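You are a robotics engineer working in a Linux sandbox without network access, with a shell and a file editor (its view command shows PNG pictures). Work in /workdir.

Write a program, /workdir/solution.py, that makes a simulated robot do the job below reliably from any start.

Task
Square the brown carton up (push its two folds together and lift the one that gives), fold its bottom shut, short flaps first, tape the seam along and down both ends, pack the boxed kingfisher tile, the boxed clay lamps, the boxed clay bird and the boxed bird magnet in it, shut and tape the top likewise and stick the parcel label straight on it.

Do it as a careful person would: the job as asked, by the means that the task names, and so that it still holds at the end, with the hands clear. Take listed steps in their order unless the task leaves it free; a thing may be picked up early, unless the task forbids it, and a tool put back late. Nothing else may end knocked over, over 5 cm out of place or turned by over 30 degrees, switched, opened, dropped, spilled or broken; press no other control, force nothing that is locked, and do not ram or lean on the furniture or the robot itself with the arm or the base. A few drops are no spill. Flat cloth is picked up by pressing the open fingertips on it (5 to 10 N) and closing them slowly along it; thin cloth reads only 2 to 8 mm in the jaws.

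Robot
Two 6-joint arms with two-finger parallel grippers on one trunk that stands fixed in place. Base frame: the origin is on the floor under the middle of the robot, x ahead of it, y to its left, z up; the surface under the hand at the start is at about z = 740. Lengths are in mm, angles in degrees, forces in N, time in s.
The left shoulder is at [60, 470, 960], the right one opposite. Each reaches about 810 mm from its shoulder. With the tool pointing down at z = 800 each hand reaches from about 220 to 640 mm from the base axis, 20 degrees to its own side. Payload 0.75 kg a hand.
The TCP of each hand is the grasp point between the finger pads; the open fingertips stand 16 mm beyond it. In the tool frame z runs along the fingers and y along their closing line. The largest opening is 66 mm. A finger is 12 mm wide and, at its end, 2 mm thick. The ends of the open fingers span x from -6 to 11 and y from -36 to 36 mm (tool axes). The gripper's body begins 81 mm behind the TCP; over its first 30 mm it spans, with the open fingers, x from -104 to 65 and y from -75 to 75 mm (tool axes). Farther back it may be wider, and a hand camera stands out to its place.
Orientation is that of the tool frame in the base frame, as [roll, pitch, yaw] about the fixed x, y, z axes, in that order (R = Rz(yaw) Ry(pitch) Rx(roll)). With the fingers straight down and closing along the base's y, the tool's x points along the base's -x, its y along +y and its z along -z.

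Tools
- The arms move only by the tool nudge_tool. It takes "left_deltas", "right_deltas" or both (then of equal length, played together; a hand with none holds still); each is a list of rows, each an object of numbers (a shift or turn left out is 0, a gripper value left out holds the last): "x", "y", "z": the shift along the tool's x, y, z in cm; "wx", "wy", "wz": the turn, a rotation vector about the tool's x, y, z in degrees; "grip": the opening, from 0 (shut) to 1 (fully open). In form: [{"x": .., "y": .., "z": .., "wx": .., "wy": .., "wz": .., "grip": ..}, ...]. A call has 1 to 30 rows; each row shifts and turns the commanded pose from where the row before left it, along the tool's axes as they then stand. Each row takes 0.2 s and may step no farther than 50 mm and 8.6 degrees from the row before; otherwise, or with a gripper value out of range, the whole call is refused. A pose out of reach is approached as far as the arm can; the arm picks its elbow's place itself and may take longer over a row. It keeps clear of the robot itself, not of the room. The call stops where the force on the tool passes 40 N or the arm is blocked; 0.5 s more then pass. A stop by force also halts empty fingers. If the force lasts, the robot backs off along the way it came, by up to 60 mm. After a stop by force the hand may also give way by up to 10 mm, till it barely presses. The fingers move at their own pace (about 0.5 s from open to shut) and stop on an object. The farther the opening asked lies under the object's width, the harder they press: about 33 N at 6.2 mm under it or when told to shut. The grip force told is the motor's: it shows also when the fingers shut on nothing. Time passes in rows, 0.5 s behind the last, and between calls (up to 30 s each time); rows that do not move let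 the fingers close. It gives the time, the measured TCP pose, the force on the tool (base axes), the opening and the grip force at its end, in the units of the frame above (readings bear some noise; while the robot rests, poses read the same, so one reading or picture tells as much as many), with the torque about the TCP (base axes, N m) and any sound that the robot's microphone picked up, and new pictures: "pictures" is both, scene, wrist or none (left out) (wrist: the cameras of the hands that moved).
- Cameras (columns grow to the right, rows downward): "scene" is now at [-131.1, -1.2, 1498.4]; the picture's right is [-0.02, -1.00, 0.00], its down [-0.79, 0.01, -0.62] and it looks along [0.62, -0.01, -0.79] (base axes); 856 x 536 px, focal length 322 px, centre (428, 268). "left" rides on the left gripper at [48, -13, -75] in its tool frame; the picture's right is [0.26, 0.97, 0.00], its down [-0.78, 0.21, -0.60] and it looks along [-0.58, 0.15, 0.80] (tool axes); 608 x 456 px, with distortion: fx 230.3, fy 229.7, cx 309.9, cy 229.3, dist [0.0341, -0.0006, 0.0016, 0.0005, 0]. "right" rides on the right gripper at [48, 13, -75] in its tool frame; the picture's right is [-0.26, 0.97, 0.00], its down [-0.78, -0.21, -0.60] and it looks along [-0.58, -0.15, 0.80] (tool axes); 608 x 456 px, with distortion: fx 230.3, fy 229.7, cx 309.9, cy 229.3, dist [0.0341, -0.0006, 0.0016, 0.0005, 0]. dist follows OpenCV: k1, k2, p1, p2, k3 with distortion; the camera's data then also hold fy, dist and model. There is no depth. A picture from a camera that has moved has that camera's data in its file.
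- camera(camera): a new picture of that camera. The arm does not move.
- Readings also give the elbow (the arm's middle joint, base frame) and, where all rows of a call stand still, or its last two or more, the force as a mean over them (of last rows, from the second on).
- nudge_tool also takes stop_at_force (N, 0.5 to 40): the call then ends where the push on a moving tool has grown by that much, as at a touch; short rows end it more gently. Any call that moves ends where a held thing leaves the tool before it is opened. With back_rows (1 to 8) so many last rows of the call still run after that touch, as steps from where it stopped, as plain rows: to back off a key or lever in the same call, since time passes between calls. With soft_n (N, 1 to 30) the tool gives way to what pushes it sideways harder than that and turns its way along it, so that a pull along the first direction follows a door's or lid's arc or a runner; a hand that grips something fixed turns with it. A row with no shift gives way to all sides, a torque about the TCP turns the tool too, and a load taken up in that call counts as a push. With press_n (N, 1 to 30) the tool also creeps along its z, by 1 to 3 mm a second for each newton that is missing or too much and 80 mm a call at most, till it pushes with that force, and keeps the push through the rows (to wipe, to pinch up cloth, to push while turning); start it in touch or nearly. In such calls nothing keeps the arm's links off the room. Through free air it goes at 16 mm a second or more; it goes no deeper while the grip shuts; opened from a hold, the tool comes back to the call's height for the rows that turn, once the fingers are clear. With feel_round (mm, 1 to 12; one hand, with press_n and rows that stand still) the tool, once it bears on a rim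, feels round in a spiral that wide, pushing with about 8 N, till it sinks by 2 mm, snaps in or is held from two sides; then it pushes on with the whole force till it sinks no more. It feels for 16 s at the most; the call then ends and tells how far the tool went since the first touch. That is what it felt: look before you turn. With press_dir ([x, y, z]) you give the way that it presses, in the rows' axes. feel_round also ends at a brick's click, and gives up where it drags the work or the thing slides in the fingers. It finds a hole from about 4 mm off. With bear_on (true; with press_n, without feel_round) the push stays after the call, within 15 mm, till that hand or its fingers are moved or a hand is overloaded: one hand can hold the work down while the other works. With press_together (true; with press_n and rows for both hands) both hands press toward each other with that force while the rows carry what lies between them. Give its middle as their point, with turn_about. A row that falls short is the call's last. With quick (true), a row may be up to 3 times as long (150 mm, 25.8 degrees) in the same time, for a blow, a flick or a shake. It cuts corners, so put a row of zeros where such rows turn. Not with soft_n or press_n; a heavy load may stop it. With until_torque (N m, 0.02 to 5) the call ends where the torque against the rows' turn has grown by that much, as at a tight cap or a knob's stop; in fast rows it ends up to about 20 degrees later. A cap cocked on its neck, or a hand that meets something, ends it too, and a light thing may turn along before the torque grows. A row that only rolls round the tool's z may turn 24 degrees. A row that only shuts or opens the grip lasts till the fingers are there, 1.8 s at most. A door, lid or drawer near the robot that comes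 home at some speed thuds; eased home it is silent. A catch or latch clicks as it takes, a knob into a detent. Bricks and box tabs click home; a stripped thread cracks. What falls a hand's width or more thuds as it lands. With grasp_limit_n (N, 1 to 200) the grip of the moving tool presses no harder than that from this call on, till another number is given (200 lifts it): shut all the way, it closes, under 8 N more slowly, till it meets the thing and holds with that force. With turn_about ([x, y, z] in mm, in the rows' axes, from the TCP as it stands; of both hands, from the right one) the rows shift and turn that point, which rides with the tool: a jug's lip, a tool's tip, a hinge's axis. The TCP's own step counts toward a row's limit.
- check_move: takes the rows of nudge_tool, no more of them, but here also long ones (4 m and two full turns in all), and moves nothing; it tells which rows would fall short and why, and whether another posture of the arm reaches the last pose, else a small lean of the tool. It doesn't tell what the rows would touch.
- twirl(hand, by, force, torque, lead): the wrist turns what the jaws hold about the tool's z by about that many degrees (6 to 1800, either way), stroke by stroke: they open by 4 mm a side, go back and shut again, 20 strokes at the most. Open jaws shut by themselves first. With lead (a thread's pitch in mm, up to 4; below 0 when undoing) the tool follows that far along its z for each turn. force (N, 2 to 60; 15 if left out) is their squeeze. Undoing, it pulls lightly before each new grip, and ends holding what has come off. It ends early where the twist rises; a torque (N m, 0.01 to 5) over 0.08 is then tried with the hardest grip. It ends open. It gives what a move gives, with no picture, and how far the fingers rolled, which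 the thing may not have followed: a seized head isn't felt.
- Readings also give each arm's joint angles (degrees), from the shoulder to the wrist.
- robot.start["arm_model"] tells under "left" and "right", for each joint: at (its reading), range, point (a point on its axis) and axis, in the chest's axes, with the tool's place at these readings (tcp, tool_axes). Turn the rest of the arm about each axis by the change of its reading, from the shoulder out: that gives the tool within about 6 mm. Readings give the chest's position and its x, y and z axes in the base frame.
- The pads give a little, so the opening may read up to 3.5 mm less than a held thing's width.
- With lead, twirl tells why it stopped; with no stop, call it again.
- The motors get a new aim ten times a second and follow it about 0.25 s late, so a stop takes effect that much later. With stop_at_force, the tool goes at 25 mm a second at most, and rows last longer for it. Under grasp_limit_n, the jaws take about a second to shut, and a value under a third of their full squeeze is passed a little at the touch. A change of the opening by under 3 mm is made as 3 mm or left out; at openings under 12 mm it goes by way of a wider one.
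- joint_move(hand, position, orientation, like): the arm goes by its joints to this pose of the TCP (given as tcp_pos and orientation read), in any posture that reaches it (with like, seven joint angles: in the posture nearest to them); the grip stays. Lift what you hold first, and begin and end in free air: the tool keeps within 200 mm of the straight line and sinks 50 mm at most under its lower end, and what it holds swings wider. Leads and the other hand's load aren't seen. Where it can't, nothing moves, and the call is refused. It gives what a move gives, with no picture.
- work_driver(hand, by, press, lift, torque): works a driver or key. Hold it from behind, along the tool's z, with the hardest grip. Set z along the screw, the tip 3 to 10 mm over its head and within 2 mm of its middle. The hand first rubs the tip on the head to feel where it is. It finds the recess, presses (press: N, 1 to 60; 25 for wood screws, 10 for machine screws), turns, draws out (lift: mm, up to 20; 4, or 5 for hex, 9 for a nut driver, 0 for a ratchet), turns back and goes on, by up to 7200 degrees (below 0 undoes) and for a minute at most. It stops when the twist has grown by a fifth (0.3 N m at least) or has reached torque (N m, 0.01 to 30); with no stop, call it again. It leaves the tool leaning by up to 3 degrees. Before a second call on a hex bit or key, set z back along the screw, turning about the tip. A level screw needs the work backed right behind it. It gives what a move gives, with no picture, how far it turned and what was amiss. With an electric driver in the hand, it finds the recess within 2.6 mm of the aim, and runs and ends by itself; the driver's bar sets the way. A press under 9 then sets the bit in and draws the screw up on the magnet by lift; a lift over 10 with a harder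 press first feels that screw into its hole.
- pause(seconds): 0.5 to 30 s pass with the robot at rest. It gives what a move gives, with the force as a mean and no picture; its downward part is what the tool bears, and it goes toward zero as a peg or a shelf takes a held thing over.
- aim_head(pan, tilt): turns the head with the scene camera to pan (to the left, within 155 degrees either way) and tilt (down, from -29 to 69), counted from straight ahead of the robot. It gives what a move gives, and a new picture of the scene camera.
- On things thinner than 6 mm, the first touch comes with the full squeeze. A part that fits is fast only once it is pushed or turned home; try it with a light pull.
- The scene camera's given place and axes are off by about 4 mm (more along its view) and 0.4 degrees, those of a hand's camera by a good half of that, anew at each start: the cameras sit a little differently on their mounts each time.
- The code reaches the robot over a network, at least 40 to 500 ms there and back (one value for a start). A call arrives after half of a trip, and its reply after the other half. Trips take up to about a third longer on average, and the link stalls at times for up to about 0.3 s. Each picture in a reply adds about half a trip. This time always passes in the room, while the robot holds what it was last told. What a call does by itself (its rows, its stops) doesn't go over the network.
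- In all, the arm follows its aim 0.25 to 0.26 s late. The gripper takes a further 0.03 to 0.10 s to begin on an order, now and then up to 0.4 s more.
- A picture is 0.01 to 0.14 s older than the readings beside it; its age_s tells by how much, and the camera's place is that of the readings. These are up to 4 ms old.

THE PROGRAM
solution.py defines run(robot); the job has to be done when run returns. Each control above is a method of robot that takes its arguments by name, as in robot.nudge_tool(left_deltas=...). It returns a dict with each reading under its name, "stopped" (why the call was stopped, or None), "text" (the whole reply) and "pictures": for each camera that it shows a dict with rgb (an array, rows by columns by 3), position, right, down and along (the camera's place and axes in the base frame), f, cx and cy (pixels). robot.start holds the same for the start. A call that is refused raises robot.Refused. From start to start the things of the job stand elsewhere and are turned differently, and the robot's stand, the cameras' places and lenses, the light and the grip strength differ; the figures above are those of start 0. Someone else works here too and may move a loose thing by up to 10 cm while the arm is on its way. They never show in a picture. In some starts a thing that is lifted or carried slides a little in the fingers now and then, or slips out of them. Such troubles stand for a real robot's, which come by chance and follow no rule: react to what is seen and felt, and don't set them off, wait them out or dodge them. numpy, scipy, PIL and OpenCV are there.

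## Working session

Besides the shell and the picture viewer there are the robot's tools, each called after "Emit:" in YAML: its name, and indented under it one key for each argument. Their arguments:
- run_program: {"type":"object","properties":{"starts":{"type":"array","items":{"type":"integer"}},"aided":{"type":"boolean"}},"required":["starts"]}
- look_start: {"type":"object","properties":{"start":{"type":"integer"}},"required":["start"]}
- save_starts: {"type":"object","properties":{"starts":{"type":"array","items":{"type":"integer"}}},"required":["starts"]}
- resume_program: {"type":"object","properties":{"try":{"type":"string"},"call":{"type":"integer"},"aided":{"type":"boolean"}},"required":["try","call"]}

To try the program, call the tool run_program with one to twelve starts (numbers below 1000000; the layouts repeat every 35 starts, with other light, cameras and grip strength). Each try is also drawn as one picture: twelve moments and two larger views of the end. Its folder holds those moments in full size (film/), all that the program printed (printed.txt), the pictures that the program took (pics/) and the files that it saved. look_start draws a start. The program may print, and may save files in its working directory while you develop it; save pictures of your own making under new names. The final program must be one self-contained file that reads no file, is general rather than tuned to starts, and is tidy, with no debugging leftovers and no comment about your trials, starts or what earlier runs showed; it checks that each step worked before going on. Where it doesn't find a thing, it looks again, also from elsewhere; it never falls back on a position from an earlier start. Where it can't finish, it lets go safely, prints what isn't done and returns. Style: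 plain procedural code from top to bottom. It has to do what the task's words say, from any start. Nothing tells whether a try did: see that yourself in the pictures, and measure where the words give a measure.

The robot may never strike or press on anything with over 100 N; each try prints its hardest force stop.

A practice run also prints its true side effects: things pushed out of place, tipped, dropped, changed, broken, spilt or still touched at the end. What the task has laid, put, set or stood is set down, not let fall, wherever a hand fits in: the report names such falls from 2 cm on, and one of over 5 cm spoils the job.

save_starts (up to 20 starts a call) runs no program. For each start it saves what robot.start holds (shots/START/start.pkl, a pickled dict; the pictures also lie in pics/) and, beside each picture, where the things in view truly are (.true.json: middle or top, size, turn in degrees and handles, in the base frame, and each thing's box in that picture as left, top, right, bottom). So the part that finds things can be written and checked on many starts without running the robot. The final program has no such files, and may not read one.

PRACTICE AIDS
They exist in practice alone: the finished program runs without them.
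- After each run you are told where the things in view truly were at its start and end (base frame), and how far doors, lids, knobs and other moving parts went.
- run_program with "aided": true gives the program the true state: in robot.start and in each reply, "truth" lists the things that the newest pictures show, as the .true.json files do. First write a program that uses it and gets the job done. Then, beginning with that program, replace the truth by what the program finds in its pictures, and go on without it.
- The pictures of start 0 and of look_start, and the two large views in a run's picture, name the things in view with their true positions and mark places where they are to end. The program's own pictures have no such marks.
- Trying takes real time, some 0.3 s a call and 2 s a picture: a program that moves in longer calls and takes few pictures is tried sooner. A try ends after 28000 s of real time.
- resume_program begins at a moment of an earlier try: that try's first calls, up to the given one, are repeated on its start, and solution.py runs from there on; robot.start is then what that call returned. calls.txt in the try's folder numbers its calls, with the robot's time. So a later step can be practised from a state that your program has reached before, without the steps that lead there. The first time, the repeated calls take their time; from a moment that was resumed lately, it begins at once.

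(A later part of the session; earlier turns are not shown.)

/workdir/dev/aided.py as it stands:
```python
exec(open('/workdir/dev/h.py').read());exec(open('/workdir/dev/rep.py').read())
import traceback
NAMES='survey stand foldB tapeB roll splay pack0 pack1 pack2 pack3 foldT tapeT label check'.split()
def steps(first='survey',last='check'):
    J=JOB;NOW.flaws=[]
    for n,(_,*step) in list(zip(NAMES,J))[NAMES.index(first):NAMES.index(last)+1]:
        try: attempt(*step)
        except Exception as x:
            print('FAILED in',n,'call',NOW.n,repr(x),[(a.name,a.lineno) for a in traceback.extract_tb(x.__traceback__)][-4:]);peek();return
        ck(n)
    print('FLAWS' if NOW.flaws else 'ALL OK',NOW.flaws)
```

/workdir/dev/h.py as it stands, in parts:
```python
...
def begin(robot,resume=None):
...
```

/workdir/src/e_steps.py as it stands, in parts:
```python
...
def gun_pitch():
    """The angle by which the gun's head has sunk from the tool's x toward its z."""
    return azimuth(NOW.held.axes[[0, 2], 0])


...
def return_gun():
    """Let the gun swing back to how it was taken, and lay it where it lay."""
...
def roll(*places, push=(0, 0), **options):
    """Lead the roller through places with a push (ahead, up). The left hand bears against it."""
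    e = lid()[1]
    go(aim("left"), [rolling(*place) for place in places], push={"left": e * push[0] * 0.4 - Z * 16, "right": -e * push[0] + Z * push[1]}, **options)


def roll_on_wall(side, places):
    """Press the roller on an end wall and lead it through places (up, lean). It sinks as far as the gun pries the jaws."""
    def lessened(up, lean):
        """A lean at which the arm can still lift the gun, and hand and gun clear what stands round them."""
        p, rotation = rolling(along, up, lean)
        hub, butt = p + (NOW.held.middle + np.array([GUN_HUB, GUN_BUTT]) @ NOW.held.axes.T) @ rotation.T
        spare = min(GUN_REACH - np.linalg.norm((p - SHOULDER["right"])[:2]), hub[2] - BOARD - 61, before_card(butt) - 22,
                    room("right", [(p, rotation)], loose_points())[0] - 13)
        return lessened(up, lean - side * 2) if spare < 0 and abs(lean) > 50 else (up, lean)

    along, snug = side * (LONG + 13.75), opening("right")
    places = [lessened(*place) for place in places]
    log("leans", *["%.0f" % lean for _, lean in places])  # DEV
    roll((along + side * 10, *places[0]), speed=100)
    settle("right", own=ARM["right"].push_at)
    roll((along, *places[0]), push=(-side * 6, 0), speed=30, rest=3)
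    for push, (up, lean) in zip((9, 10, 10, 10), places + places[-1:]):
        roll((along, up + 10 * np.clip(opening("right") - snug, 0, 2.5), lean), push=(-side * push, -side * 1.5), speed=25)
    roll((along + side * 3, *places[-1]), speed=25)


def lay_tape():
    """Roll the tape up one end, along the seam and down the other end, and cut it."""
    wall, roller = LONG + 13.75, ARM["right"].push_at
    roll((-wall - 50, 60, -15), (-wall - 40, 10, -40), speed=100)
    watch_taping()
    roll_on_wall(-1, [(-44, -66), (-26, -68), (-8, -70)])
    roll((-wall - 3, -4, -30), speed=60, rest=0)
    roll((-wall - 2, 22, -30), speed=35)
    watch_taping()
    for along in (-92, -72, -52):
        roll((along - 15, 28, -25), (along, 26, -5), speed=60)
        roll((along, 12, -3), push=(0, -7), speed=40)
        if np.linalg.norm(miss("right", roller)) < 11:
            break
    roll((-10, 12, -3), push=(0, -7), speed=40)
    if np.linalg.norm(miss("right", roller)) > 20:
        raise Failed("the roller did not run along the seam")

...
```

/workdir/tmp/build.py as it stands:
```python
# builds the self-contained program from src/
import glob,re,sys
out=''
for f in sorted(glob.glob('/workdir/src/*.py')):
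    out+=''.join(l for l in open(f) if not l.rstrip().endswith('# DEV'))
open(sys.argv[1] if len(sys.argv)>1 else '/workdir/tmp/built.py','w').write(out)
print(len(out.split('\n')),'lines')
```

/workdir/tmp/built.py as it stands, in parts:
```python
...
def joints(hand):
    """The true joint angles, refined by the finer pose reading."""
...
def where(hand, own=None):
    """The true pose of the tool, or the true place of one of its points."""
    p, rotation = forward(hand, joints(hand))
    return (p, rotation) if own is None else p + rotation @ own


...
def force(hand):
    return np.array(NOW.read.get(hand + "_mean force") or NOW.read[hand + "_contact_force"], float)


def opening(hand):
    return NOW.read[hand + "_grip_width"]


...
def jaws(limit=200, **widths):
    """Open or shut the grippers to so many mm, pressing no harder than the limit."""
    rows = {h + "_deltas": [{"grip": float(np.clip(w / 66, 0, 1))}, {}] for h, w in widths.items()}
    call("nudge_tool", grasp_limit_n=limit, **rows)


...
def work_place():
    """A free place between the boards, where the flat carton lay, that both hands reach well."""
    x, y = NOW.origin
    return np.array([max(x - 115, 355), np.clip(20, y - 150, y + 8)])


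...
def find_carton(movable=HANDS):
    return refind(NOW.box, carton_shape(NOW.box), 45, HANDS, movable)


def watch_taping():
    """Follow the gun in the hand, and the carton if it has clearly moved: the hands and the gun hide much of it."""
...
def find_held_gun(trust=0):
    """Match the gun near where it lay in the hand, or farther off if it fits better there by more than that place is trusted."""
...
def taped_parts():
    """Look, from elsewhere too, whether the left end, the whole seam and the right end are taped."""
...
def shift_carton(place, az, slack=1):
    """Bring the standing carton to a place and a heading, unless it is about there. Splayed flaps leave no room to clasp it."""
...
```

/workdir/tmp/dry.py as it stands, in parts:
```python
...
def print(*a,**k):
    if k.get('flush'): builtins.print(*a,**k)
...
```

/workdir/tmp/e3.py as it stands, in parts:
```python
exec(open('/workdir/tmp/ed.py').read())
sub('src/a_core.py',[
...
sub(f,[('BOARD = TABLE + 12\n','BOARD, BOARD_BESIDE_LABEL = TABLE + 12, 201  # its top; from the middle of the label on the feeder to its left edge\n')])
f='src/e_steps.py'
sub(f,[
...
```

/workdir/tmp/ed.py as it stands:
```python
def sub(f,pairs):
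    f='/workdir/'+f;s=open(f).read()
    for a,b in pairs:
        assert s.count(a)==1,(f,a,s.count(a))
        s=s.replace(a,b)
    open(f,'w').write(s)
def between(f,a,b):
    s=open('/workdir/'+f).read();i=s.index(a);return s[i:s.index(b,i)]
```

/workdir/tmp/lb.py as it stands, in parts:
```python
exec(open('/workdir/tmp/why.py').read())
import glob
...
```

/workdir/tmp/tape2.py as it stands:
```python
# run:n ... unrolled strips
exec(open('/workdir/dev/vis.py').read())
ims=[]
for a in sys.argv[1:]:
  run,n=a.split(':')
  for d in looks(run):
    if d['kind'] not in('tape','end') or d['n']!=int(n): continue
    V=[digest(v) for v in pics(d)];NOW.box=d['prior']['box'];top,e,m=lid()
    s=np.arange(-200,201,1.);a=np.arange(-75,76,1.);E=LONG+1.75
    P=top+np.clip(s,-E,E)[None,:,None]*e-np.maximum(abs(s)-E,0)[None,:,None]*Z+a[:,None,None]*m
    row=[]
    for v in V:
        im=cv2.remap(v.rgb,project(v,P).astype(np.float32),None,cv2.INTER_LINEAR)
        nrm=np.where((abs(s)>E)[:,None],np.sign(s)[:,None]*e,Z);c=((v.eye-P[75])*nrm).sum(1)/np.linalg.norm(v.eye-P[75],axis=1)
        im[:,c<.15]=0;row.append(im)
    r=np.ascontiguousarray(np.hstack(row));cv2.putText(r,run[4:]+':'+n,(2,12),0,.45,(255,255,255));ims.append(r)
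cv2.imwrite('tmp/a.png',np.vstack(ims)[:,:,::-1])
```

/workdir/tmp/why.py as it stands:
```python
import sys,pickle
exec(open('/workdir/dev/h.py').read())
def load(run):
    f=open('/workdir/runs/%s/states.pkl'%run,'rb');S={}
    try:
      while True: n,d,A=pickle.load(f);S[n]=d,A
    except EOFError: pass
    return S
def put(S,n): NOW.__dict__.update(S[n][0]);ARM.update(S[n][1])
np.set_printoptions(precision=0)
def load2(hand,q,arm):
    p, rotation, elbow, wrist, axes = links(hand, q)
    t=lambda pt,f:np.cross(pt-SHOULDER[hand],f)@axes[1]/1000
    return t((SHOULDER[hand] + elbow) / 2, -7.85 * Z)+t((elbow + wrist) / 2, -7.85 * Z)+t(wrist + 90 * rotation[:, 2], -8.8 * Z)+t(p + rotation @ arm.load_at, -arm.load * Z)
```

```bash
cd /workdir; cat tmp/ed.py; python - <<'E'
exec(open('tmp/ed.py').read())
sub('src/e_steps.py',[('''    roll_on_wall(-1, [(-44, -66), (-26, -68), (-8, -70)])
    roll((-wall - 3, -4, -30), speed=60, rest=0)
    roll((-wall - 2, 22, -30), speed=35)
    watch_taping()
''','''    for _ in range(2):  # once more if the gun has turned in the jaws and led the roller off the line
        pitch = gun_pitch()
        roll_on_wall(-1, [(-44, -66), (-26, -68), (-8, -70)])
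        roll((-wall - 3, -4, -30), speed=60, rest=0)
        roll((-wall - 2, 22, -30), speed=35)
        watch_taping()
        if abs(gun_pitch() - pitch) < 3.3:
            break
        roll((-wall - 8, 10, -35), speed=60, rest=0)
''')])
E
sed -n '/^def lay_tape/,/speed=40)/p' src/e_steps.py
cat > solution.py <<'E'
exec(open('/workdir/dev/aided.py').read())
def run(robot):
    begin(robot,('081_start94',855));find_held_gun();lay_tape();return_gun();find_carton();print(taped_parts())
E
```

```text
def sub(f,pairs):
    f='/workdir/'+f;s=open(f).read()
    for a,b in pairs:
        assert s.count(a)==1,(f,a,s.count(a))
        s=s.replace(a,b)
    open(f,'w').write(s)
def between(f,a,b):
    s=open('/workdir/'+f).read();i=s.index(a);return s[i:s.index(b,i)]
def lay_tape():
    """Roll the tape up one end, along the seam and down the other end, and cut it."""
    wall, roller = LONG + 13.75, ARM["right"].push_at
    roll((-wall - 50, 60, -15), (-wall - 40, 10, -40), speed=100)
    watch_taping()
    for _ in range(2):  # once more if the gun has turned in the jaws and led the roller off the line
        pitch = gun_pitch()
        roll_on_wall(-1, [(-44, -66), (-26, -68), (-8, -70)])
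        roll((-wall - 3, -4, -30), speed=60, rest=0)
        roll((-wall - 2, 22, -30), speed=35)
        watch_taping()
        if abs(gun_pitch() - pitch) < 3.3:
            break
        roll((-wall - 8, 10, -35), speed=60, rest=0)
    for along in (-92, -72, -52):
        roll((along - 15, 28, -25), (along, 26, -5), speed=60)
        roll((along, 12, -3), push=(0, -7), speed=40)
```

Emit:
resume_program:
  try: "runs/081_start94"
  call: 855
  aided: true

```text
start 94: the program ran to its end; ended at 1620 s after 94 calls; force stops 0; side effects: none; picture: runs/082_start94/film.png
truly, at the start (base frame, mm): brown carton middle [399.0, 105.0, 742.0], turned -90.0 degrees; boxed kingfisher tile middle [487.0, 459.0, 765.0], turned -128.0 degrees; brown carton inside top [355.0, 105.0, 818.0], turned -90.0 degrees; boxed clay lamps middle [404.0, 279.0, 767.0], turned -29.0 degrees; boxed clay bird middle [311.0, 377.0, 770.0], turned 122.0 degrees; boxed bird magnet middle [291.0, 459.0, 763.0], turned -167.0 degrees; parcel label middle [422.0, -358.0, 827.0], turned -90.0 degrees; brown carton back bottom flap middle [311.0, -45.0, 751.0], turned to 0.0 degrees (shut 90.0, open 0.0); brown carton front bottom flap middle [310.0, 105.0, 742.0], turned to 0.0 degrees (shut 90.0, open 0.0); brown carton left bottom flap middle [314.0, 135.0, 748.0], turned to 0.0 degrees (shut 90.0, open 0.0); brown carton back wall middle [399.0, -45.0, 751.0], turned to 178.0 degrees (shut 90.0, open 0.0); brown carton left wall middle [399.0, 135.0, 748.0], turned to 2.0 degrees (shut 90.0, open 0.0); order ware board middle [426.0, 387.0, 746.0], turned -92.0 degrees; brown carton back top flap middle [488.0, -45.0, 751.0], turned to 0.0 degrees (shut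 90.0, open 0.0); brown carton front top flap middle [488.0, 105.0, 742.0], turned to 0.0 degrees (shut 90.0, open 0.0); brown carton left top flap middle [484.0, 135.0, 748.0], turned to 0.0 degrees (shut 90.0, open 0.0)
truly, at the end (base frame, mm): brown carton middle [348.0, -53.0, 792.0], turned 146.0 degrees; parcel label middle [422.0, -358.0, 827.0], turned -90.0 degrees; label feeder middle [448.0, -359.0, 789.0], turned -90.0 degrees; blue tape gun middle [412.0, -230.0, 781.0], turned 0.0 degrees; order ware board middle [426.0, 387.0, 746.0], turned -92.0 degrees; packing ware board middle [417.0, -292.0, 746.0], turned -90.0 degrees; brown carton left top flap middle [446.0, -27.0, 839.0], turned to 90.0 degrees (shut 90.0, open 0.0); brown carton back top flap middle [410.0, 45.0, 843.0], turned to 90.3 degrees (shut 90.0, open 0.0); brown carton back wall middle [431.0, 77.0, 792.0], turned to 91.2 degrees (shut 90.0, open 0.0); brown carton left wall middle [479.0, -47.0, 792.0], turned to 88.8 degrees (shut 90.0, open 0.0); brown carton front top flap middle [369.0, -21.0, 843.0], turned to 90.2 degrees (shut 90.0, open 0.0); brown carton right top flap middle [333.0, 51.0, 839.0], turned to 90.0 degrees (shut 90.0, open 0.0); yellow kingfisher t-shirt middle [723.0, 449.0, 772.0], its own corners (two of the hem, then the upper outer ends) [[644.0, 445.0, 741.0], [716.0, 453.0, 741.0], [772.0, 351.0, 741.0], [668.0, 526.0, 741.0]], the middle of its top edge [807.0, 427.0, 745.0], 20% lying open; brown carton right wall middle [301.0, 71.0, 792.0], turned to 88.8 degrees (shut 90.0, open 0.0); brown carton back bottom flap middle [410.0, 45.0, 742.0], turned to 90.0 degrees (shut 90.0, open 0.0)
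truly, parts that move: brown carton back bottom flap turns from 90 (shut) to 0 (open) degrees: 0 at the start, -2.8 to 90.3 on the way, 90 at the end; brown carton front bottom flap turns from 90 (shut) to 0 (open) degrees: 0 at the start, -1.4 to 90.3 on the way, 90 at the end; brown carton left bottom flap turns from 90 (shut) to 0 (open) degrees: 0 at the start, -0.4 to 145.7 on the way, 89.7 at the end; brown carton back wall turns from 90 (shut) to 0 (open) degrees: 178 at the start, 45 to 178 on the way, 91.2 at the end; brown carton left wall turns from 90 (shut) to 0 (open) degrees: 2 at the start, 2 to 135 on the way, 88.8 at the end; brown carton back top flap turns from 90 (shut) to 0 (open) degrees: 0 at the start, -102.4 to 90.3 on the way, 90.3 at the end; brown carton front top flap turns from 90 (shut) to 0 (open) degrees: 0 at the start, -98 to 90.3 on the way, 90.2 at the end; brown carton left top flap turns from 90 (shut) to 0 (open) degrees: 0 at the start, -76.3 to 141.4 on the way, 90 at the end
[ True  True False]
```

```bash
cd /workdir; cut -c1-90 runs/082_start94/log.txt | grep -v watch_; python tmp/tp.py 082_start94 862 895; python tmp/tape2.py 082_start94:$(grep " tape \[" runs/082_start94/log.txt | head -1 | cut -d' ' -f1)
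```

```text
858 held gun w 0.64 pitch -3.5 true -3.5 grip [-35.5 -16.4  -4.3] g 22.0
862 held gun w 0.51 pitch -3.5 true -3.6 grip [-34.9 -16.9  -2.3] g 22.0
862 leans -50 -50 -56
877 held gun w 0.54 pitch 2.0 true 2.7 grip [-40.9 -17.   -2.8] g 22.0
878 leans -50 -54 -56
893 held gun w 0.55 pitch 4.4 true 4.6 grip [-45.3 -17.1  -3.3] g 22.0
902 held gun w 0.57 pitch 4.0 true 4.1 grip [-46.  -16.4  -3.7] g 22.0
908 held gun w 0.69 pitch 4.9 true 5.5 grip [-46.3 -15.6  -4.9] g 22.0
908 leans 71 65 57
934 held gun w 0.64 pitch 47.4 true 48.3 grip [-58.1 -17.7  -7.4] g 22.0
941 find_carton upright sh90 w 0.61 (0.38) at [391  12] -34 moved [1 0] -0 carton err [0.6
945 tape [100. 100.   0.]
949 tape [100. 100.   0.]
862 aim [-160  10] is [-161  -1  10] F [ 4 -5 -2] g220 T [-154  2  13] l-40
863 aim [-131 -44] is [-131  -1 -46] F [ 2 -2 -2] g220 T [-123  -1 -43] l-51
864 aim [-131 -44] is [-130  -2 -45] F [ 4 -5 -1] g220 T [-122  -1 -41] l-51
865 aim [-131 -44] is [-130  -0 -43] F [ 3 -3 -2] g220 T [-122  2 -38] l-51
866 aim [-131 -44] is [-129  -1 -44] F [-1 2 -3] g220 T [-122  -1 -42] l-51
867 aim [-121 -44] is [-118  -0 -48] F [-9 4 -8] g230 T [-118  9 -60] l-45
868 aim [-121 -34] is [-111  0 -38] F [-9 4 -8] g241 T [-119  15 -64] l-40
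869 aim [-121  -5] is [-107  1 -11] F [-9 5 -9] g248 T [-119  20 -42] l-38
870 aim [-121  17] is [-109  -1  11] F [-3 -0 -8] g252 T [-120  18 -26] l-43
871 aim [-121  17] is [-109  -1  13] F [-3 -0 -8] g252 T [-119  17 -24] l-43
872 aim [-124  -8] is [-123  -0 -10] F [ 3 -4 -1] g241 T [-126  18 -36] l-47
873 aim [-124  -4] is [-124  -1  -9] F [-4 5 -8] g223 T [-119  17 -17] l-29
874 aim [-122  22] is [-122  -2  16] F [-0 -0 -7] g220 T [-114  16  8] l-29
878 aim [-129  10] is [-129  -1  8] F [ 4 -6 -3] g220 T [-121  2  9] l-35
879 aim [-130 -44] is [-131  -1 -46] F [ 3 -5 -1] g220 T [-123  3 -44] l-50
880 aim [-130 -44] is [-130  -1 -45] F [ 5 -4 -2] g220 T [-122  3 -42] l-51
881 aim [-130 -44] is [-130  -2 -47] F [-4 5 -8] g220 T [-123  2 -45] l-51
882 aim [-130 -44] is [-131  -1 -43] F [ 1 -1 -8] g220 T [-123  0 -42] l-50
883 aim [-121 -44] is [-117  -0 -45] F [-9 5 -8] g234 T [-117  2 -59] l-44
884 aim [-121 -30] is [-108  1 -31] F [-8 5 -9] g248 T [-119  4 -60] l-39
885 aim [-121  -1] is [-109  -1  -4] F [-3 0 -8] g248 T [-118  4 -34] l-43
886 aim [-121  17] is [-110  -2  13] F [-4 1 -8] g248 T [-118  2 -17] l-45
887 aim [-121  17] is [-110  -1  15] F [-4 1 -8] g248 T [-119  3 -17] l-44
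888 aim [-124  -8] is [-124  -1  -7] F [ 4 -5 -1] g245 T [-128  2 -35] l-47
889 aim [-124  -4] is [-124  -1  -8] F [-4 5 -7] g223 T [-117  5 -13] l-29
890 aim [-122  22] is [-122  -1  18] F [-0 -0 -8] g220 T [-111  8  16] l-31
894 aim [-92 26] is [-91 -3 20] F [-3 6 -6] g220 T [-81  1 20] l-6
895 aim [-92 12] is [-93 -1 12] F [-1 1 4] g220 T [-82 -1 12] l-5
```

View /workdir/tmp/a.png

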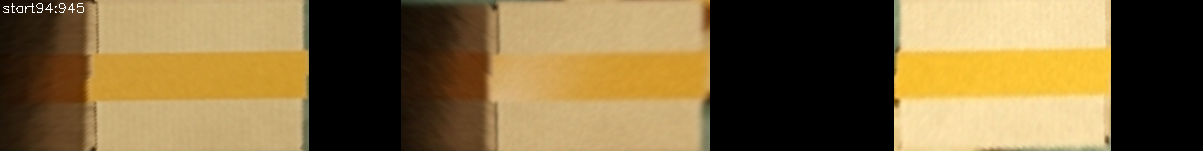

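```bash
cd /workdir; cat > solution.py <<'E'
exec(open('/workdir/dev/aided.py').read())
def run(robot):
    begin(robot,('081_start94',855));find_held_gun();lay_tape();return_gun();find_carton();shift_carton(work_place(),-90);print(taped_parts())
E
```

```text
(no output)
```

Emit:
resume_program:
  try: "runs/081_start94"
  call: 855
  aided: true

```text
start 94: the program ran to its end; ended at 1649 s after 112 calls; force stops 0; side effects: none; picture: runs/083_start94/film.png
truly, at the start (base frame, mm): brown carton middle [399.0, 105.0, 742.0], turned -90.0 degrees; boxed kingfisher tile middle [487.0, 459.0, 765.0], turned -128.0 degrees; brown carton inside top [355.0, 105.0, 818.0], turned -90.0 degrees; boxed clay lamps middle [404.0, 279.0, 767.0], turned -29.0 degrees; boxed clay bird middle [311.0, 377.0, 770.0], turned 122.0 degrees; boxed bird magnet middle [291.0, 459.0, 763.0], turned -167.0 degrees; parcel label middle [422.0, -358.0, 827.0], turned -90.0 degrees; brown carton back bottom flap middle [311.0, -45.0, 751.0], turned to 0.0 degrees (shut 90.0, open 0.0); brown carton front bottom flap middle [310.0, 105.0, 742.0], turned to 0.0 degrees (shut 90.0, open 0.0); brown carton left bottom flap middle [314.0, 135.0, 748.0], turned to 0.0 degrees (shut 90.0, open 0.0); brown carton back wall middle [399.0, -45.0, 751.0], turned to 178.0 degrees (shut 90.0, open 0.0); brown carton left wall middle [399.0, 135.0, 748.0], turned to 2.0 degrees (shut 90.0, open 0.0); order ware board middle [426.0, 387.0, 746.0], turned -92.0 degrees; brown carton back top flap middle [488.0, -45.0, 751.0], turned to 0.0 degrees (shut 90.0, open 0.0); brown carton front top flap middle [488.0, 105.0, 742.0], turned to 0.0 degrees (shut 90.0,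 open 0.0); brown carton left top flap middle [484.0, 135.0, 748.0], turned to 0.0 degrees (shut 90.0, open 0.0)
truly, at the end (base frame, mm): brown carton middle [275.0, 18.0, 792.0], turned 92.0 degrees; parcel label middle [422.0, -358.0, 827.0], turned -90.0 degrees; label feeder middle [448.0, -359.0, 789.0], turned -90.0 degrees; blue tape gun middle [413.0, -230.0, 781.0], turned 1.0 degrees; order ware board middle [426.0, 387.0, 746.0], turned -92.0 degrees; packing ware board middle [417.0, -292.0, 746.0], turned -90.0 degrees; brown carton left top flap middle [354.0, -46.0, 839.0], turned to 90.0 degrees (shut 90.0, open 0.0); brown carton right top flap middle [350.0, 91.0, 839.0], turned to 90.0 degrees (shut 90.0, open 0.0); brown carton left wall middle [356.0, -84.0, 792.0], turned to 88.8 degrees (shut 90.0, open 0.0); brown carton right wall middle [348.0, 129.0, 792.0], turned to 88.8 degrees (shut 90.0, open 0.0); yellow kingfisher t-shirt middle [723.0, 449.0, 772.0], its own corners (two of the hem, then the upper outer ends) [[644.0, 445.0, 741.0], [716.0, 453.0, 741.0], [772.0, 351.0, 741.0], [668.0, 526.0, 741.0]], the middle of its top edge [807.0, 427.0, 745.0], 20% lying open; brown carton back top flap middle [391.0, 25.0, 843.0], turned to 90.3 degrees (shut 90.0, open 0.0); brown carton front top flap middle [313.0, 20.0, 843.0], turned to 90.2 degrees (shut 90.0, open 0.0); brown carton back wall middle [429.0, 27.0, 792.0], turned to 91.2 degrees (shut 90.0, open 0.0)
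truly, parts that move: brown carton back bottom flap turns from 90 (shut) to 0 (open) degrees: 0 at the start, 0 to 0 on the way, 0 at the end; brown carton front bottom flap turns from 90 (shut) to 0 (open) degrees: 0 at the start, 0 to 0 on the way, 0 at the end; brown carton left bottom flap turns from 90 (shut) to 0 (open) degrees: 0 at the start, 0 to 0 on the way, 0 at the end; brown carton back wall turns from 90 (shut) to 0 (open) degrees: 178 at the start, 91.2 to 178 on the way, 91.2 at the end; brown carton left wall turns from 90 (shut) to 0 (open) degrees: 2 at the start, 2 to 88.8 on the way, 88.8 at the end; brown carton back top flap turns from 90 (shut) to 0 (open) degrees: 0 at the start, 0 to 90.3 on the way, 90.3 at the end; brown carton front top flap turns from 90 (shut) to 0 (open) degrees: 0 at the start, 0 to 90.3 on the way, 90.2 at the end; brown carton left top flap turns from 90 (shut) to 0 (open) degrees: 0 at the start, 0 to 90 on the way, 90 at the end
[ True  True False]
```

```bash
cd /workdir; grep "held gun\|leans\| tape \[" runs/083_start94/log.txt | cut -c1-70; python tmp/tp.py 083_start94 866 892; python tmp/tape2.py 083_start94:$(grep " tape \[" runs/083_start94/log.txt | head -1 | cut -d' ' -f1)
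```

```text
858 held gun w 0.64 pitch -3.5 true -3.5 grip [-35.5 -16.4  -4.3] g 22
862 held gun w 0.52 pitch -3.5 true -3.6 grip [-34.9 -16.9  -2.3] g 22
862 leans -50 -50 -56
877 held gun w 0.55 pitch 2.0 true 3.0 grip [-41.  -17.3  -3.3] g 22.0
878 leans -50 -54 -56
892 held gun w 0.54 pitch 4.4 true 5.1 grip [-46.4 -17.3  -2.9] g 22.0
901 held gun w 0.56 pitch 4.6 true 4.2 grip [-49.2 -15.3  -4.2] g 22.0
907 held gun w 0.70 pitch 5.2 true 4.9 grip [-48.1 -14.6  -4.1] g 22.0
907 leans 71 65 57
933 held gun w 0.64 pitch 48.6 true 49.1 grip [-62.7 -17.6  -9.9] g 22
963 tape [100. 100.   0.]
967 tape [100. 100.   0.]
866 aim [-131 -44] is [-130  -2 -44] F [-4 6 -7] g220 T [-121  0 -40] l-51
867 aim [-121 -44] is [-118  -1 -47] F [-10  5 -8] g230 T [-119  6 -60] l-45
868 aim [-121 -34] is [-110  -1 -37] F [-9 4 -8] g245 T [-119  15 -63] l-40
869 aim [-120  -1] is [-106  1  -7] F [-9 5 -9] g248 T [-118  20 -39] l-37
870 aim [-121  17] is [-108  -2  15] F [ 1 -4 -2] g256 T [-119  17 -22] l-43
871 aim [-121  17] is [-108  -1  16] F [ 1 -5 -3] g256 T [-118  17 -21] l-43
872 aim [-124  -8] is [-123  -2  -8] F [ 4 -5 -1] g241 T [-126  16 -35] l-47
873 aim [-124  -4] is [-124  -2  -8] F [-4 5 -7] g223 T [-120  18 -17] l-28
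874 aim [-123  22] is [-122  -3  17] F [-0 1 -8] g220 T [-114  16  9] l-29
878 aim [-129  10] is [-128  -2  9] F [ 4 -6 -2] g220 T [-119  1  11] l-36
879 aim [-131 -44] is [-130  -2 -46] F [ 4 -5 -2] g220 T [-122  1 -43] l-50
880 aim [-131 -44] is [-131  -1 -46] F [ 3 -6 -2] g220 T [-122  3 -43] l-51
881 aim [-131 -44] is [-130  -1 -45] F [-0 1 -8] g220 T [-122  3 -42] l-51
882 aim [-121 -44] is [-116  -1 -45] F [-9 5 -8] g238 T [-118  3 -62] l-44
883 aim [-121 -26] is [-106  1 -29] F [-8 5 -9] g252 T [-117  7 -58] l-39
884 aim [-121  -1] is [-108  -1  -4] F [-3 0 -8] g256 T [-117  5 -35] l-43
885 aim [-121  17] is [-109  -0  13] F [-3 -0 -8] g256 T [-118  4 -19] l-44
886 aim [-121  17] is [-109  -0  14] F [-3 0 -8] g256 T [-119  5 -19] l-44
887 aim [-124  -8] is [-123  -2  -8] F [ 4 -5 -2] g245 T [-127  5 -34] l-47
888 aim [-124  -4] is [-124  -2  -8] F [-4 6 -8] g227 T [-118  6 -15] l-29
889 aim [-122  22] is [-122  -3  18] F [-0 -0 -8] g220 T [-107  8  17] l-32
```

View /workdir/tmp/a.png

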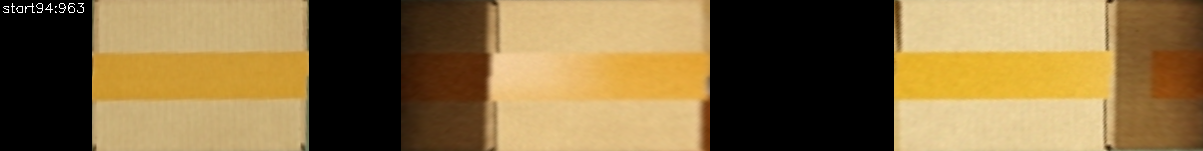

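```bash
cd /workdir; for r in 081_start94 081_start75 081_start117 081_start110; do for n in $(grep "leans -" runs/$r/log.txt | head -2 | awk '{print $1}'); do grep "^$n leans" runs/$r/log.txt; python tmp/tp.py $r $((n+1)) $((n+10)) | grep -v "aim \[-13" | head -5 | cut -c1-90; done; done
```

```text
280 leans -66 -68 -70
285 aim [-121 -44] is [-122  -0 -43] F [-10  4 -8] g220 T [-123  -2 -43] l-65
286 aim [-120 -44] is [-119  -1 -41] F [-11  3 -7] g223 T [-123  -1 -52] l-61
287 aim [-121 -23] is [-116  -3 -29] F [-10  4 -9] g234 T [-123  0 -50] l-58
288 aim [-120  6] is [-116  -3  -2] F [-9 4 -9] g238 T [-123  -0 -25] l-59
289 aim [-120  10] is [-116  -4  2] F [-9 4 -9] g238 T [-123  1 -23] l-59
660 leans -50 -52 -60
663 aim [-121 -44] is [-119  -1 -48] F [-8 4 -8] g227 T [-122  1 -59] l-45
664 aim [-121 -37] is [-111  -2 -40] F [-8 4 -8] g238 T [-121  6 -63] l-40
665 aim [-120  -8] is [-109  -3 -13] F [-5 5 -9] g245 T [-121  8 -41] l-41
666 aim [-121  17] is [-113  -3  11] F [-3 -2 -6] g245 T [-122  9 -21] l-47
667 aim [-121  17] is [-113  -3  12] F [-3 -3 -5] g245 T [-122  9 -19] l-47
164 leans -66 -68 -70
168 aim [-120 -44] is [-121  -0 -45] F [-11  5 -8] g218 T [-122  3 -42] l-66
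169 aim [-120 -44] is [-120  -1 -45] F [-14  4 -8] g218 T [-122  4 -41] l-66
170 aim [-120 -26] is [-120  -1 -32] F [-12  4 -9] g222 T [-122  6 -36] l-65
171 aim [-120  -4] is [-120  -2 -10] F [-10  4 -9] g225 T [-122  6 -16] l-66
172 aim [-120  -1] is [-119  -2  -7] F [-10  4 -9] g224 T [-122  6 -12] l-67
492 leans -54 -62 -70
497 aim [-120 -44] is [-122  -2 -48] F [-10  5 -8] g218 T [-121  2 -50] l-52
498 aim [-121 -44] is [-117  -0 -46] F [-10  3 -8] g228 T [-122  6 -59] l-48
499 aim [-121 -16] is [-115  -3 -23] F [-5 -1 -8] g235 T [-121  8 -46] l-52
500 aim [-121  9] is [-118  -2  1] F [-6 -0 -8] g239 T [-123  10 -29] l-58
501 aim [-121  13] is [-118  -2  7] F [-10  5 -9] g238 T [-122  10 -21] l-59
180 leans -66 -68 -70
185 aim [-120 -44] is [-124  -1 -42] F [-12  5 -7] g219 T [-122  -1 -38] l-66
186 aim [-120 -44] is [-124  -1 -41] F [-15  3 -8] g219 T [-122  0 -37] l-66
187 aim [-121 -26] is [-123  -2 -32] F [-15  4 -9] g221 T [-121  2 -34] l-64
188 aim [-121  -6] is [-122  -3 -14] F [-12  4 -9] g226 T [-122  4 -22] l-64
189 aim [-121  -1] is [-122  -2  -9] F [-11  4 -9] g226 T [-122  4 -19] l-64
597 leans -50 -54 -60
600 aim [-120 -44] is [-119  -1 -49] F [-9 4 -8] g218 T [-120  0 -49] l-48
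601 aim [-121 -43] is [-118  -1 -48] F [-11  3 -8] g218 T [-121  3 -51] l-47
602 aim [-120 -25] is [-115  -3 -33] F [-5 -1 -8] g223 T [-121  5 -44] l-48
603 aim [-121  -2] is [-115  -3 -10] F [-5 -1 -8] g226 T [-121  7 -23] l-53
604 aim [-121  1] is [-115  -2  -6] F [-7 2 -9] g226 T [-121  7 -19] l-53
163 leans -66 -68 -70
168 aim [-121 -44] is [-124  -1 -45] F [-12  5 -8] g218 T [-121  2 -42] l-66
170 aim [-120 -26] is [-123  -2 -34] F [-14  4 -9] g218 T [-121  -2 -35] l-65
171 aim [-120  -8] is [-124  -3 -14] F [-11  3 -9] g218 T [-121  0 -14] l-68
172 aim [-120  -8] is [-124  -3 -14] F [-12  3 -9] g218 T [-121  -0 -13] l-68
173 aim [-123  -8] is [-125  -2  -9] F [ 3 -5 -2] g218 T [-122  1  -9] l-69
504 leans -54 -62 -70
509 aim [-120 -44] is [-124  2 -44] F [-11  5 -7] g218 T [-121  -2 -44] l-53
510 aim [-120 -44] is [-120  2 -42] F [-11  3 -7] g222 T [-121  -2 -50] l-50
511 aim [-121 -22] is [-119  -0 -27] F [-5 -4 -2] g226 T [-121  -0 -39] l-55
512 aim [-120  -0] is [-121  -1  -6] F [-7 -4 -2] g226 T [-121  -2 -18] l-63
513 aim [-120  -0] is [-121  -1  -6] F [-6 -4 -3] g226 T [-121  -2 -18] l-63
```

```bash
cd /workdir; cat dev/pic.py | head -30; python dev/pic.py 083_start94 892:r 862:r
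```

```text
# usage: pic.py run n:cam[:crop] ...   -> tmp/a.png (dumped views nearest to call n)
import sys,glob,cv2,numpy as np
run=sys.argv[1];ims=[]
for a in sys.argv[2:]:
    if ':' not in a: run=a;continue
    n,cam,*c=a.split(':');F=glob.glob('/workdir/runs/%s/v*_%s.png'%(run,{'s':'scene','l':'left','r':'right'}[cam]))
    f=min(F,key=lambda f:abs(int(f.split('/v')[-1].split('_')[0])-int(n)));im=cv2.imread(f)
    if cam=='s':
        x0,y0,w=map(int,c[0].split(',')) if c else (210,100,440);im=im[y0:y0+w*3//4,x0:x0+w]
    im=cv2.resize(im,(440,330),interpolation=cv2.INTER_AREA if im.shape[1]>440 else cv2.INTER_CUBIC);cv2.putText(im,f.split('/')[-1][1:4],(4,18),0,.6,(255,0,255),2);ims.append(im)
k=min(3,len(ims));ims+=[0*ims[0]]*(-len(ims)%k)
cv2.imwrite('/workdir/tmp/a.png',np.vstack([np.hstack(ims[i:i+k]) for i in range(0,len(ims),k)]))
```

View /workdir/tmp/a.png

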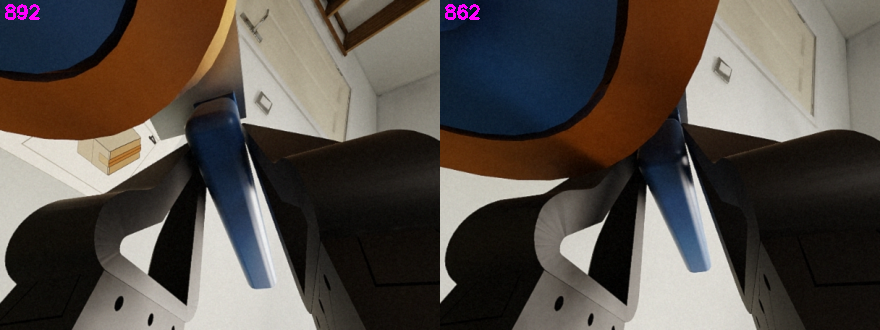

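```bash
cd /workdir; python - <<'E'
exec(open('tmp/ed.py').read())
sub('src/e_steps.py',[(between('src/e_steps.py','    for _ in range(2):  # once more if the gun','    for along in (-92, -72, -52)'),
'''    stops = [(-44, -66), (-26, -68), (-8, -70)]
    for places in (stops, stops[1:2], stops[2:]):  # where the tape's pull pries the jaws, dab the drawn tape on afterwards
        roll((-wall - 8, 10, -35), speed=60, rest=0)
        pried = roll_on_wall(-1, places)
        roll((-wall - 3, -4, -30), speed=60, rest=0)
        roll((-wall - 2, 22, -30), speed=35)
        watch_taping()
        if places is stops and pried < 2:
            break
'''),
('''    roll((along + side * 3, *places[-1]), speed=25)
''','''    pried = opening("right") - snug
    roll((along + side * 3, *places[-1]), speed=25)
    return pried
'''),
('''It sinks as far as the gun pries the jaws."""''','''It sinks as far as the gun pries the jaws, which is told."""''')])
sub('src/e_steps.py',[('''        roll((-wall - 8, 10, -35), speed=60, rest=0)
        pried =''','''        pried ='''),('''        if places is stops and pried < 2:
            break
''','''        if places is stops and pried < 2:
            break
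''')])
E
sed -n '/^def roll_on_wall/,/for along in/p' src/e_steps.py
```

```text
def roll_on_wall(side, places):
    """Press the roller on an end wall and lead it through places (up, lean). It sinks as far as the gun pries the jaws, which is told."""
    def lessened(up, lean):
        """A lean at which the arm can still lift the gun, and hand and gun clear what stands round them."""
        p, rotation = rolling(along, up, lean)
        hub, butt = p + (NOW.held.middle + np.array([GUN_HUB, GUN_BUTT]) @ NOW.held.axes.T) @ rotation.T
        spare = min(GUN_REACH - np.linalg.norm((p - SHOULDER["right"])[:2]), hub[2] - BOARD - 61, before_card(butt) - 22,
                    room("right", [(p, rotation)], loose_points())[0] - 13)
        return lessened(up, lean - side * 2) if spare < 0 and abs(lean) > 50 else (up, lean)

    along, snug = side * (LONG + 13.75), opening("right")
    places = [lessened(*place) for place in places]
    log("leans", *["%.0f" % lean for _, lean in places])  # DEV
    roll((along + side * 10, *places[0]), speed=100)
    settle("right", own=ARM["right"].push_at)
    roll((along, *places[0]), push=(-side * 6, 0), speed=30, rest=3)
    for push, (up, lean) in zip((9, 10, 10, 10), places + places[-1:]):
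        roll((along, up + 10 * np.clip(opening("right") - snug, 0, 2.5), lean), push=(-side * push, -side * 1.5), speed=25)
    pried = opening("right") - snug
    roll((along + side * 3, *places[-1]), speed=25)
    return pried


def lay_tape():
    """Roll the tape up one end, along the seam and down the other end, and cut it."""
    wall, roller = LONG + 13.75, ARM["right"].push_at
    roll((-wall - 50, 60, -15), (-wall - 40, 10, -40), speed=100)
    watch_taping()
    stops = [(-44, -66), (-26, -68), (-8, -70)]
    for places in (stops, stops[1:2], stops[2:]):  # where the tape's pull pries the jaws, dab the drawn tape on afterwards
        pried = roll_on_wall(-1, places)
        roll((-wall - 3, -4, -30), speed=60, rest=0)
        roll((-wall - 2, 22, -30), speed=35)
        watch_taping()
        if places is stops and pried < 2:
            break
    for along in (-92, -72, -52):
```

Emit:
resume_program:
  try: "runs/081_start94"
  call: 855
  aided: true

```text
start 94: the program crashed; ended at 1524 s after 40 calls; force stops 0; side effects: sh gun is still touched; sh carton back top is still touched; picture: runs/084_start94/film.png
truly, at the start (base frame, mm): brown carton middle [399.0, 105.0, 742.0], turned -90.0 degrees; boxed kingfisher tile middle [487.0, 459.0, 765.0], turned -128.0 degrees; brown carton inside top [355.0, 105.0, 818.0], turned -90.0 degrees; boxed clay lamps middle [404.0, 279.0, 767.0], turned -29.0 degrees; boxed clay bird middle [311.0, 377.0, 770.0], turned 122.0 degrees; boxed bird magnet middle [291.0, 459.0, 763.0], turned -167.0 degrees; parcel label middle [422.0, -358.0, 827.0], turned -90.0 degrees; brown carton back bottom flap middle [311.0, -45.0, 751.0], turned to 0.0 degrees (shut 90.0, open 0.0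); brown carton front bottom flap middle [310.0, 105.0, 742.0], turned to 0.0 degrees (shut 90.0, open 0.0); brown carton left bottom flap middle [314.0, 135.0, 748.0], turned to 0.0 degrees (shut 90.0, open 0.0); brown carton back wall middle [399.0, -45.0, 751.0], turned to 178.0 degrees (shut 90.0, open 0.0); brown carton left wall middle [399.0, 135.0, 748.0], turned to 2.0 degrees (shut 90.0, open 0.0); order ware board middle [426.0, 387.0, 746.0], turned -92.0 degrees; brown carton back top flap middle [488.0, -45.0, 751.0], turned to 0.0 degrees (shut 90.0, open 0.0); brown carton front top flap middle [488.0, 105.0, 742.0], turned to 0.0 degrees (shut 90.0, open 0.0); brown carton left top flap middle [484.0, 135.0, 748.0], turned to 0.0 degrees (shut 90.0, open 0.0)
truly, at the end (base frame, mm): brown carton middle [348.0, -53.0, 792.0], turned 146.0 degrees; parcel label middle [422.0, -358.0, 827.0], turned -90.0 degrees; brown carton right top flap middle [333.0, 51.0, 839.0], turned to 90.0 degrees (shut 90.0, open 0.0); brown carton back top flap middle [409.0, 45.0, 843.0], turned to 90.3 degrees (shut 90.0, open 0.0); blue tape gun middle [592.0, -133.0, 838.0], turned 149.0 degrees; brown carton right wall middle [300.0, 71.0, 792.0], turned to 88.8 degrees (shut 90.0, open 0.0); brown carton front top flap middle [369.0, -21.0, 843.0], turned to 90.3 degrees (shut 90.0, open 0.0); brown carton back wall middle [431.0, 77.0, 792.0], turned to 91.2 degrees (shut 90.0, open 0.0); brown carton left top flap middle [446.0, -26.0, 839.0], turned to 90.0 degrees (shut 90.0, open 0.0); carton leaflet middle [750.0, 49.0, 873.0], turned -99.0 degrees; packing ware board middle [417.0, -292.0, 746.0], turned -90.0 degrees; label feeder middle [448.0, -359.0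, 789.0], turned -90.0 degrees; order ware board middle [426.0, 387.0, 746.0], turned -92.0 degrees
truly, parts that move: brown carton back bottom flap turns from 90 (shut) to 0 (open) degrees: 0 at the start, 0 to 0 on the way, 0 at the end; brown carton front bottom flap turns from 90 (shut) to 0 (open) degrees: 0 at the start, 0 to 0 on the way, 0 at the end; brown carton left bottom flap turns from 90 (shut) to 0 (open) degrees: 0 at the start, 0 to 0 on the way, 0 at the end; brown carton back wall turns from 90 (shut) to 0 (open) degrees: 178 at the start, 91.2 to 178 on the way, 91.2 at the end; brown carton left wall turns from 90 (shut) to 0 (open) degrees: 2 at the start, 2 to 2 on the way, 2 at the end; brown carton back top flap turns from 90 (shut) to 0 (open) degrees: 0 at the start, 0 to 90.3 on the way, 90.3 at the end; brown carton front top flap turns from 90 (shut) to 0 (open) degrees: 0 at the start, 0 to 90.3 on the way, 90.3 at the end; brown carton left top flap turns from 90 (shut) to 0 (open) degrees: 0 at the start, 0 to 90 on the way, 90 at the end
895 STOPPED stopped in row 6 (right hand): the arm was blocked; the commanded pose is now the measured one
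Traceback (most recent call last):
  File "solution.py", line 3, in run
    begin(robot,('081_start94',855));find_held_gun();lay_tape();return_gun();find_carton();shift_carton(work_place(),-90);print(taped_parts())
                                                     ~~~~~~~~^^
  File "/workdir/src/e_steps.py", line 652, in lay_tape
    roll((-wall - 3, -4, -30), speed=60, rest=0)
    ~~~~^^^^^^^^^^^^^^^^^^^^^^^^^^^^^^^^^^^^^^^^
  File "/workdir/src/e_steps.py", line 618, in roll
    go(aim("left"), [rolling(*place) for place in places], push={"left": e * push[0] * 0.4 - Z * 16, "right": -e * push[0] + Z * push[1]}, **options)
    ~~^^^^^^^^^^^^^^^^^^^^^^^^^^^^^^^^^^^^^^^^^^^^^^^^^^^^^^^^^^^^^^^^^^^^^^^^^^^^^^^^^^^^^^^^^^^^^^^^^^^^^^^^^^^^^^^^^^^^^^^^^^^^^^^^^^^^^^^^^^^^^^^
  File "/workdir/src/a_core.py", line 302, in go
    raise Failed("a move was stopped: " + NOW.stop)
<run_path>.Failed: a move was stopped: stopped in row 6 (right hand): the arm was blocked; the commanded pose is now the measured one
```

```bash
cd /workdir; grep "held gun\|leans\| tape \[" runs/084_start94/log.txt | cut -c1-70; python tmp/tp.py 084_start94 876 896; python - <<'E'
exec(open('tmp/why.py').read())
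S=load('084_start94')
for n in range(886,896):
    if n in S:
        put(S,n);print(n,joints('right'),ARM['right'].q,where('right')[0],np.linalg.norm((where('right')[0]-SHOULDER['right'])[:2]).round(),force('right'))
E
```

```text
858 held gun w 0.64 pitch -3.5 true -3.5 grip [-35.5 -16.4  -4.3] g 22
862 held gun w 0.52 pitch -3.9 true -3.2 grip [-35.3 -16.6  -2.6] g 22
862 leans -50 -50 -56
876 held gun w 0.53 pitch 1.6 true 2.1 grip [-39.6 -18.8  -2.5] g 22.0
876 leans -54
888 held gun w 0.55 pitch 3.2 true 3.7 grip [-45.3 -17.2  -2.9] g 22.0
888 leans -56
876 aim [-122  22] is [-122  -2  16] F [-0 1 -8] g220 T [-116  16  9] l-29
877 aim [-131 -26] is [-131  -1 -29] F [ 4 -4 -1] g220 T [-123  2 -30] l-53
878 aim [-131 -26] is [-130  -1 -28] F [-4 6 -8] g220 T [-121  1 -26] l-54
879 aim [-131 -26] is [-130  -1 -26] F [ 1 0 -8] g220 T [-121  1 -24] l-54
880 aim [-121 -26] is [-117  0 -28] F [-10  6 -7] g234 T [-118  2 -45] l-47
881 aim [-121 -12] is [-109  1 -13] F [-8 4 -8] g248 T [-118  6 -44] l-42
882 aim [-121  -1] is [-105  2  -3] F [-8 5 -9] g256 T [-119  5 -40] l-40
883 aim [-124 -26] is [-123  -1 -24] F [ 4 -5 -1] g241 T [-127  3 -50] l-45
884 aim [-123  -4] is [-124  -1  -8] F [-4 5 -7] g223 T [-119  4 -16] l-28
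885 aim [-123  22] is [-123  -1  17] F [-0 0 -8] g220 T [-111  6  14] l-30
889 aim [-131  -8] is [-130  -1 -11] F [ 4 -5 -2] g220 T [-121  3  -7] l-56
890 aim [-131  -8] is [-130  -1  -9] F [ 4 -6 -2] g220 T [-121  2  -4] l-57
891 aim [-120  -8] is [-118  -1 -11] F [-10  6 -7] g234 T [-119  1 -29] l-50
892 aim [-121  6] is [-109  1  3] F [-9 5 -8] g248 T [-118  2 -29] l-45
893 aim [-121  17] is [-105  -0  11] F [-7 4 -8] g256 T [-118  4 -29] l-42
894 aim [-124  -8] is [-124  -0  -8] F [ 4 -5 -2] g248 T [-130  3 -38] l-46
895 aim [-115 -64] is [-115 -15 -64] F [ 3 -4 -2] g238 T [-119 -12 -85] l-39
886 [ 23.  33.  91. -51. -45.  71.] [ 23.  33.  92. -51. -45.  71.] [ 592. -119. 1003.] 637.0 [ 0.  0. -8.]
887 [ 23.  33.  91. -51. -45.  71.] [ 23.  33.  92. -51. -45.  71.] [ 592. -119. 1003.] 637.0 [ 0.  0. -8.]
888 [ 23.  33.  91. -51. -45.  71.] [ 23.  33.  92. -51. -45.  71.] [ 592. -119. 1003.] 637.0 [ 0.  0. -8.]
889 [ 17.  50.  79. -57. -53.  98.] [ 17.  50.  79. -57. -53.  98.] [ 643. -154.  912.] 663.0 [-6. -2. -2.]
890 [ 17.  50.  79. -57. -54.  98.] [ 17.  50.  79. -57. -53.  98.] [ 644. -154.  913.] 664.0 [-7. -3. -2.]
891 [ 18.  50.  81. -55. -54.  97.] [ 18.  49.  81. -55. -53.  97.] [ 634. -147.  910.] 659.0 [11. -0. -7.]
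892 [ 19.  47.  82. -56. -53.  97.] [ 18.  47.  81. -56. -53.  98.] [ 628. -138.  926.] 658.0 [11. -1. -8.]
893 [ 19.  46.  81. -57. -53.  99.] [ 18.  46.  81. -57. -52.  99.] [ 626. -135.  933.] 658.0 [ 8. -1. -8.]
894 [ 17.  49.  80. -55. -53.  97.] [ 17.  49.  80. -55. -53.  97.] [ 639. -151.  913.] 661.0 [-6. -2. -2.]
895 [ 20.  48.  86. -54. -50.  84.] [ 20.  48.  86. -54. -50.  84.] [ 614. -141.  887.] 645.0 [-5. -2. -2.]
```

```bash
cd /workdir; tail -5 runs/084_start94/calls.txt | cut -c1-300; cat tmp/tq.py | head -30; grep -l "blocked" runs/0[78]*/printed.txt | head -20; grep -h "blocked" runs/077*/printed.txt runs/081*/printed.txt | cut -c1-100
```

```text
891 1516.8 s nudge_tool
892 1518.5 s nudge_tool
893 1520.1 s nudge_tool
894 1522.2 s nudge_tool
895 1524.0 s nudge_tool
import sys,pickle,glob
exec(open('/workdir/dev/h.py').read())
def load2(hand,q,arm):
    p, rotation, elbow, wrist, axes = links(hand, q)
    t=lambda pt,f:np.cross(pt-SHOULDER[hand],f)@axes[1]/1000
    return t((SHOULDER[hand] + elbow) / 2, -7.85 * Z)+t((elbow + wrist) / 2, -7.85 * Z)+t(wrist + 90 * rotation[:, 2], -8.8 * Z)+t(p + rotation @ arm.load_at, -arm.load * Z)
for run in sorted(glob.glob('runs/07[34]_start*')):
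    try: f=open(run+'/states.pkl','rb')
    except: continue
    S={}
    try:
      while True:
        n,d,A=pickle.load(f);S[n]=d,A
    except EOFError: pass
    out=[];prev=None
    for n in sorted(S):
        NOW.__dict__.update(S[n][0]);ARM.update(S[n][1]);a=ARM['right'];q=joints('right')
        if prev is not None and a.load>3 and (q[1]<prev[1]-1 or a.q[1]<q[1]-2): out.append((round(load2('right',prev,a),1),n,round(q[1]-prev[1]),round(q[1]-a.q[1],1)))
        prev=q
    print(run[5:],[tuple(map(float,o)) for o in sorted(out)[-3:]])
    if run[-2:] in('72','80'):
        n={'72':223,'80':209}[run[-2:]];NOW.__dict__.update(S[n][0]);ARM.update(S[n][1]);print('   stuck at',load2('right',joints('right'),ARM['right']),NOW.box.middle,NOW.box.az)
runs/073_start65/printed.txt
runs/074_start72/printed.txt
runs/074_start80/printed.txt
runs/077_start80/printed.txt
runs/084_start94/printed.txt
survey:28 stand:115 foldB:140 tapeB:282 roll:310 splay:350 pack0:375 pack1:400 pack2:427 pack3:457 f
540 MISHAP a move was stopped: stopped in row 6 (right hand): the arm was blocked; the commanded pos
543 STOPPED stopped in row 5 (right hand): the arm was blocked; the commanded pose is now the measur
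```

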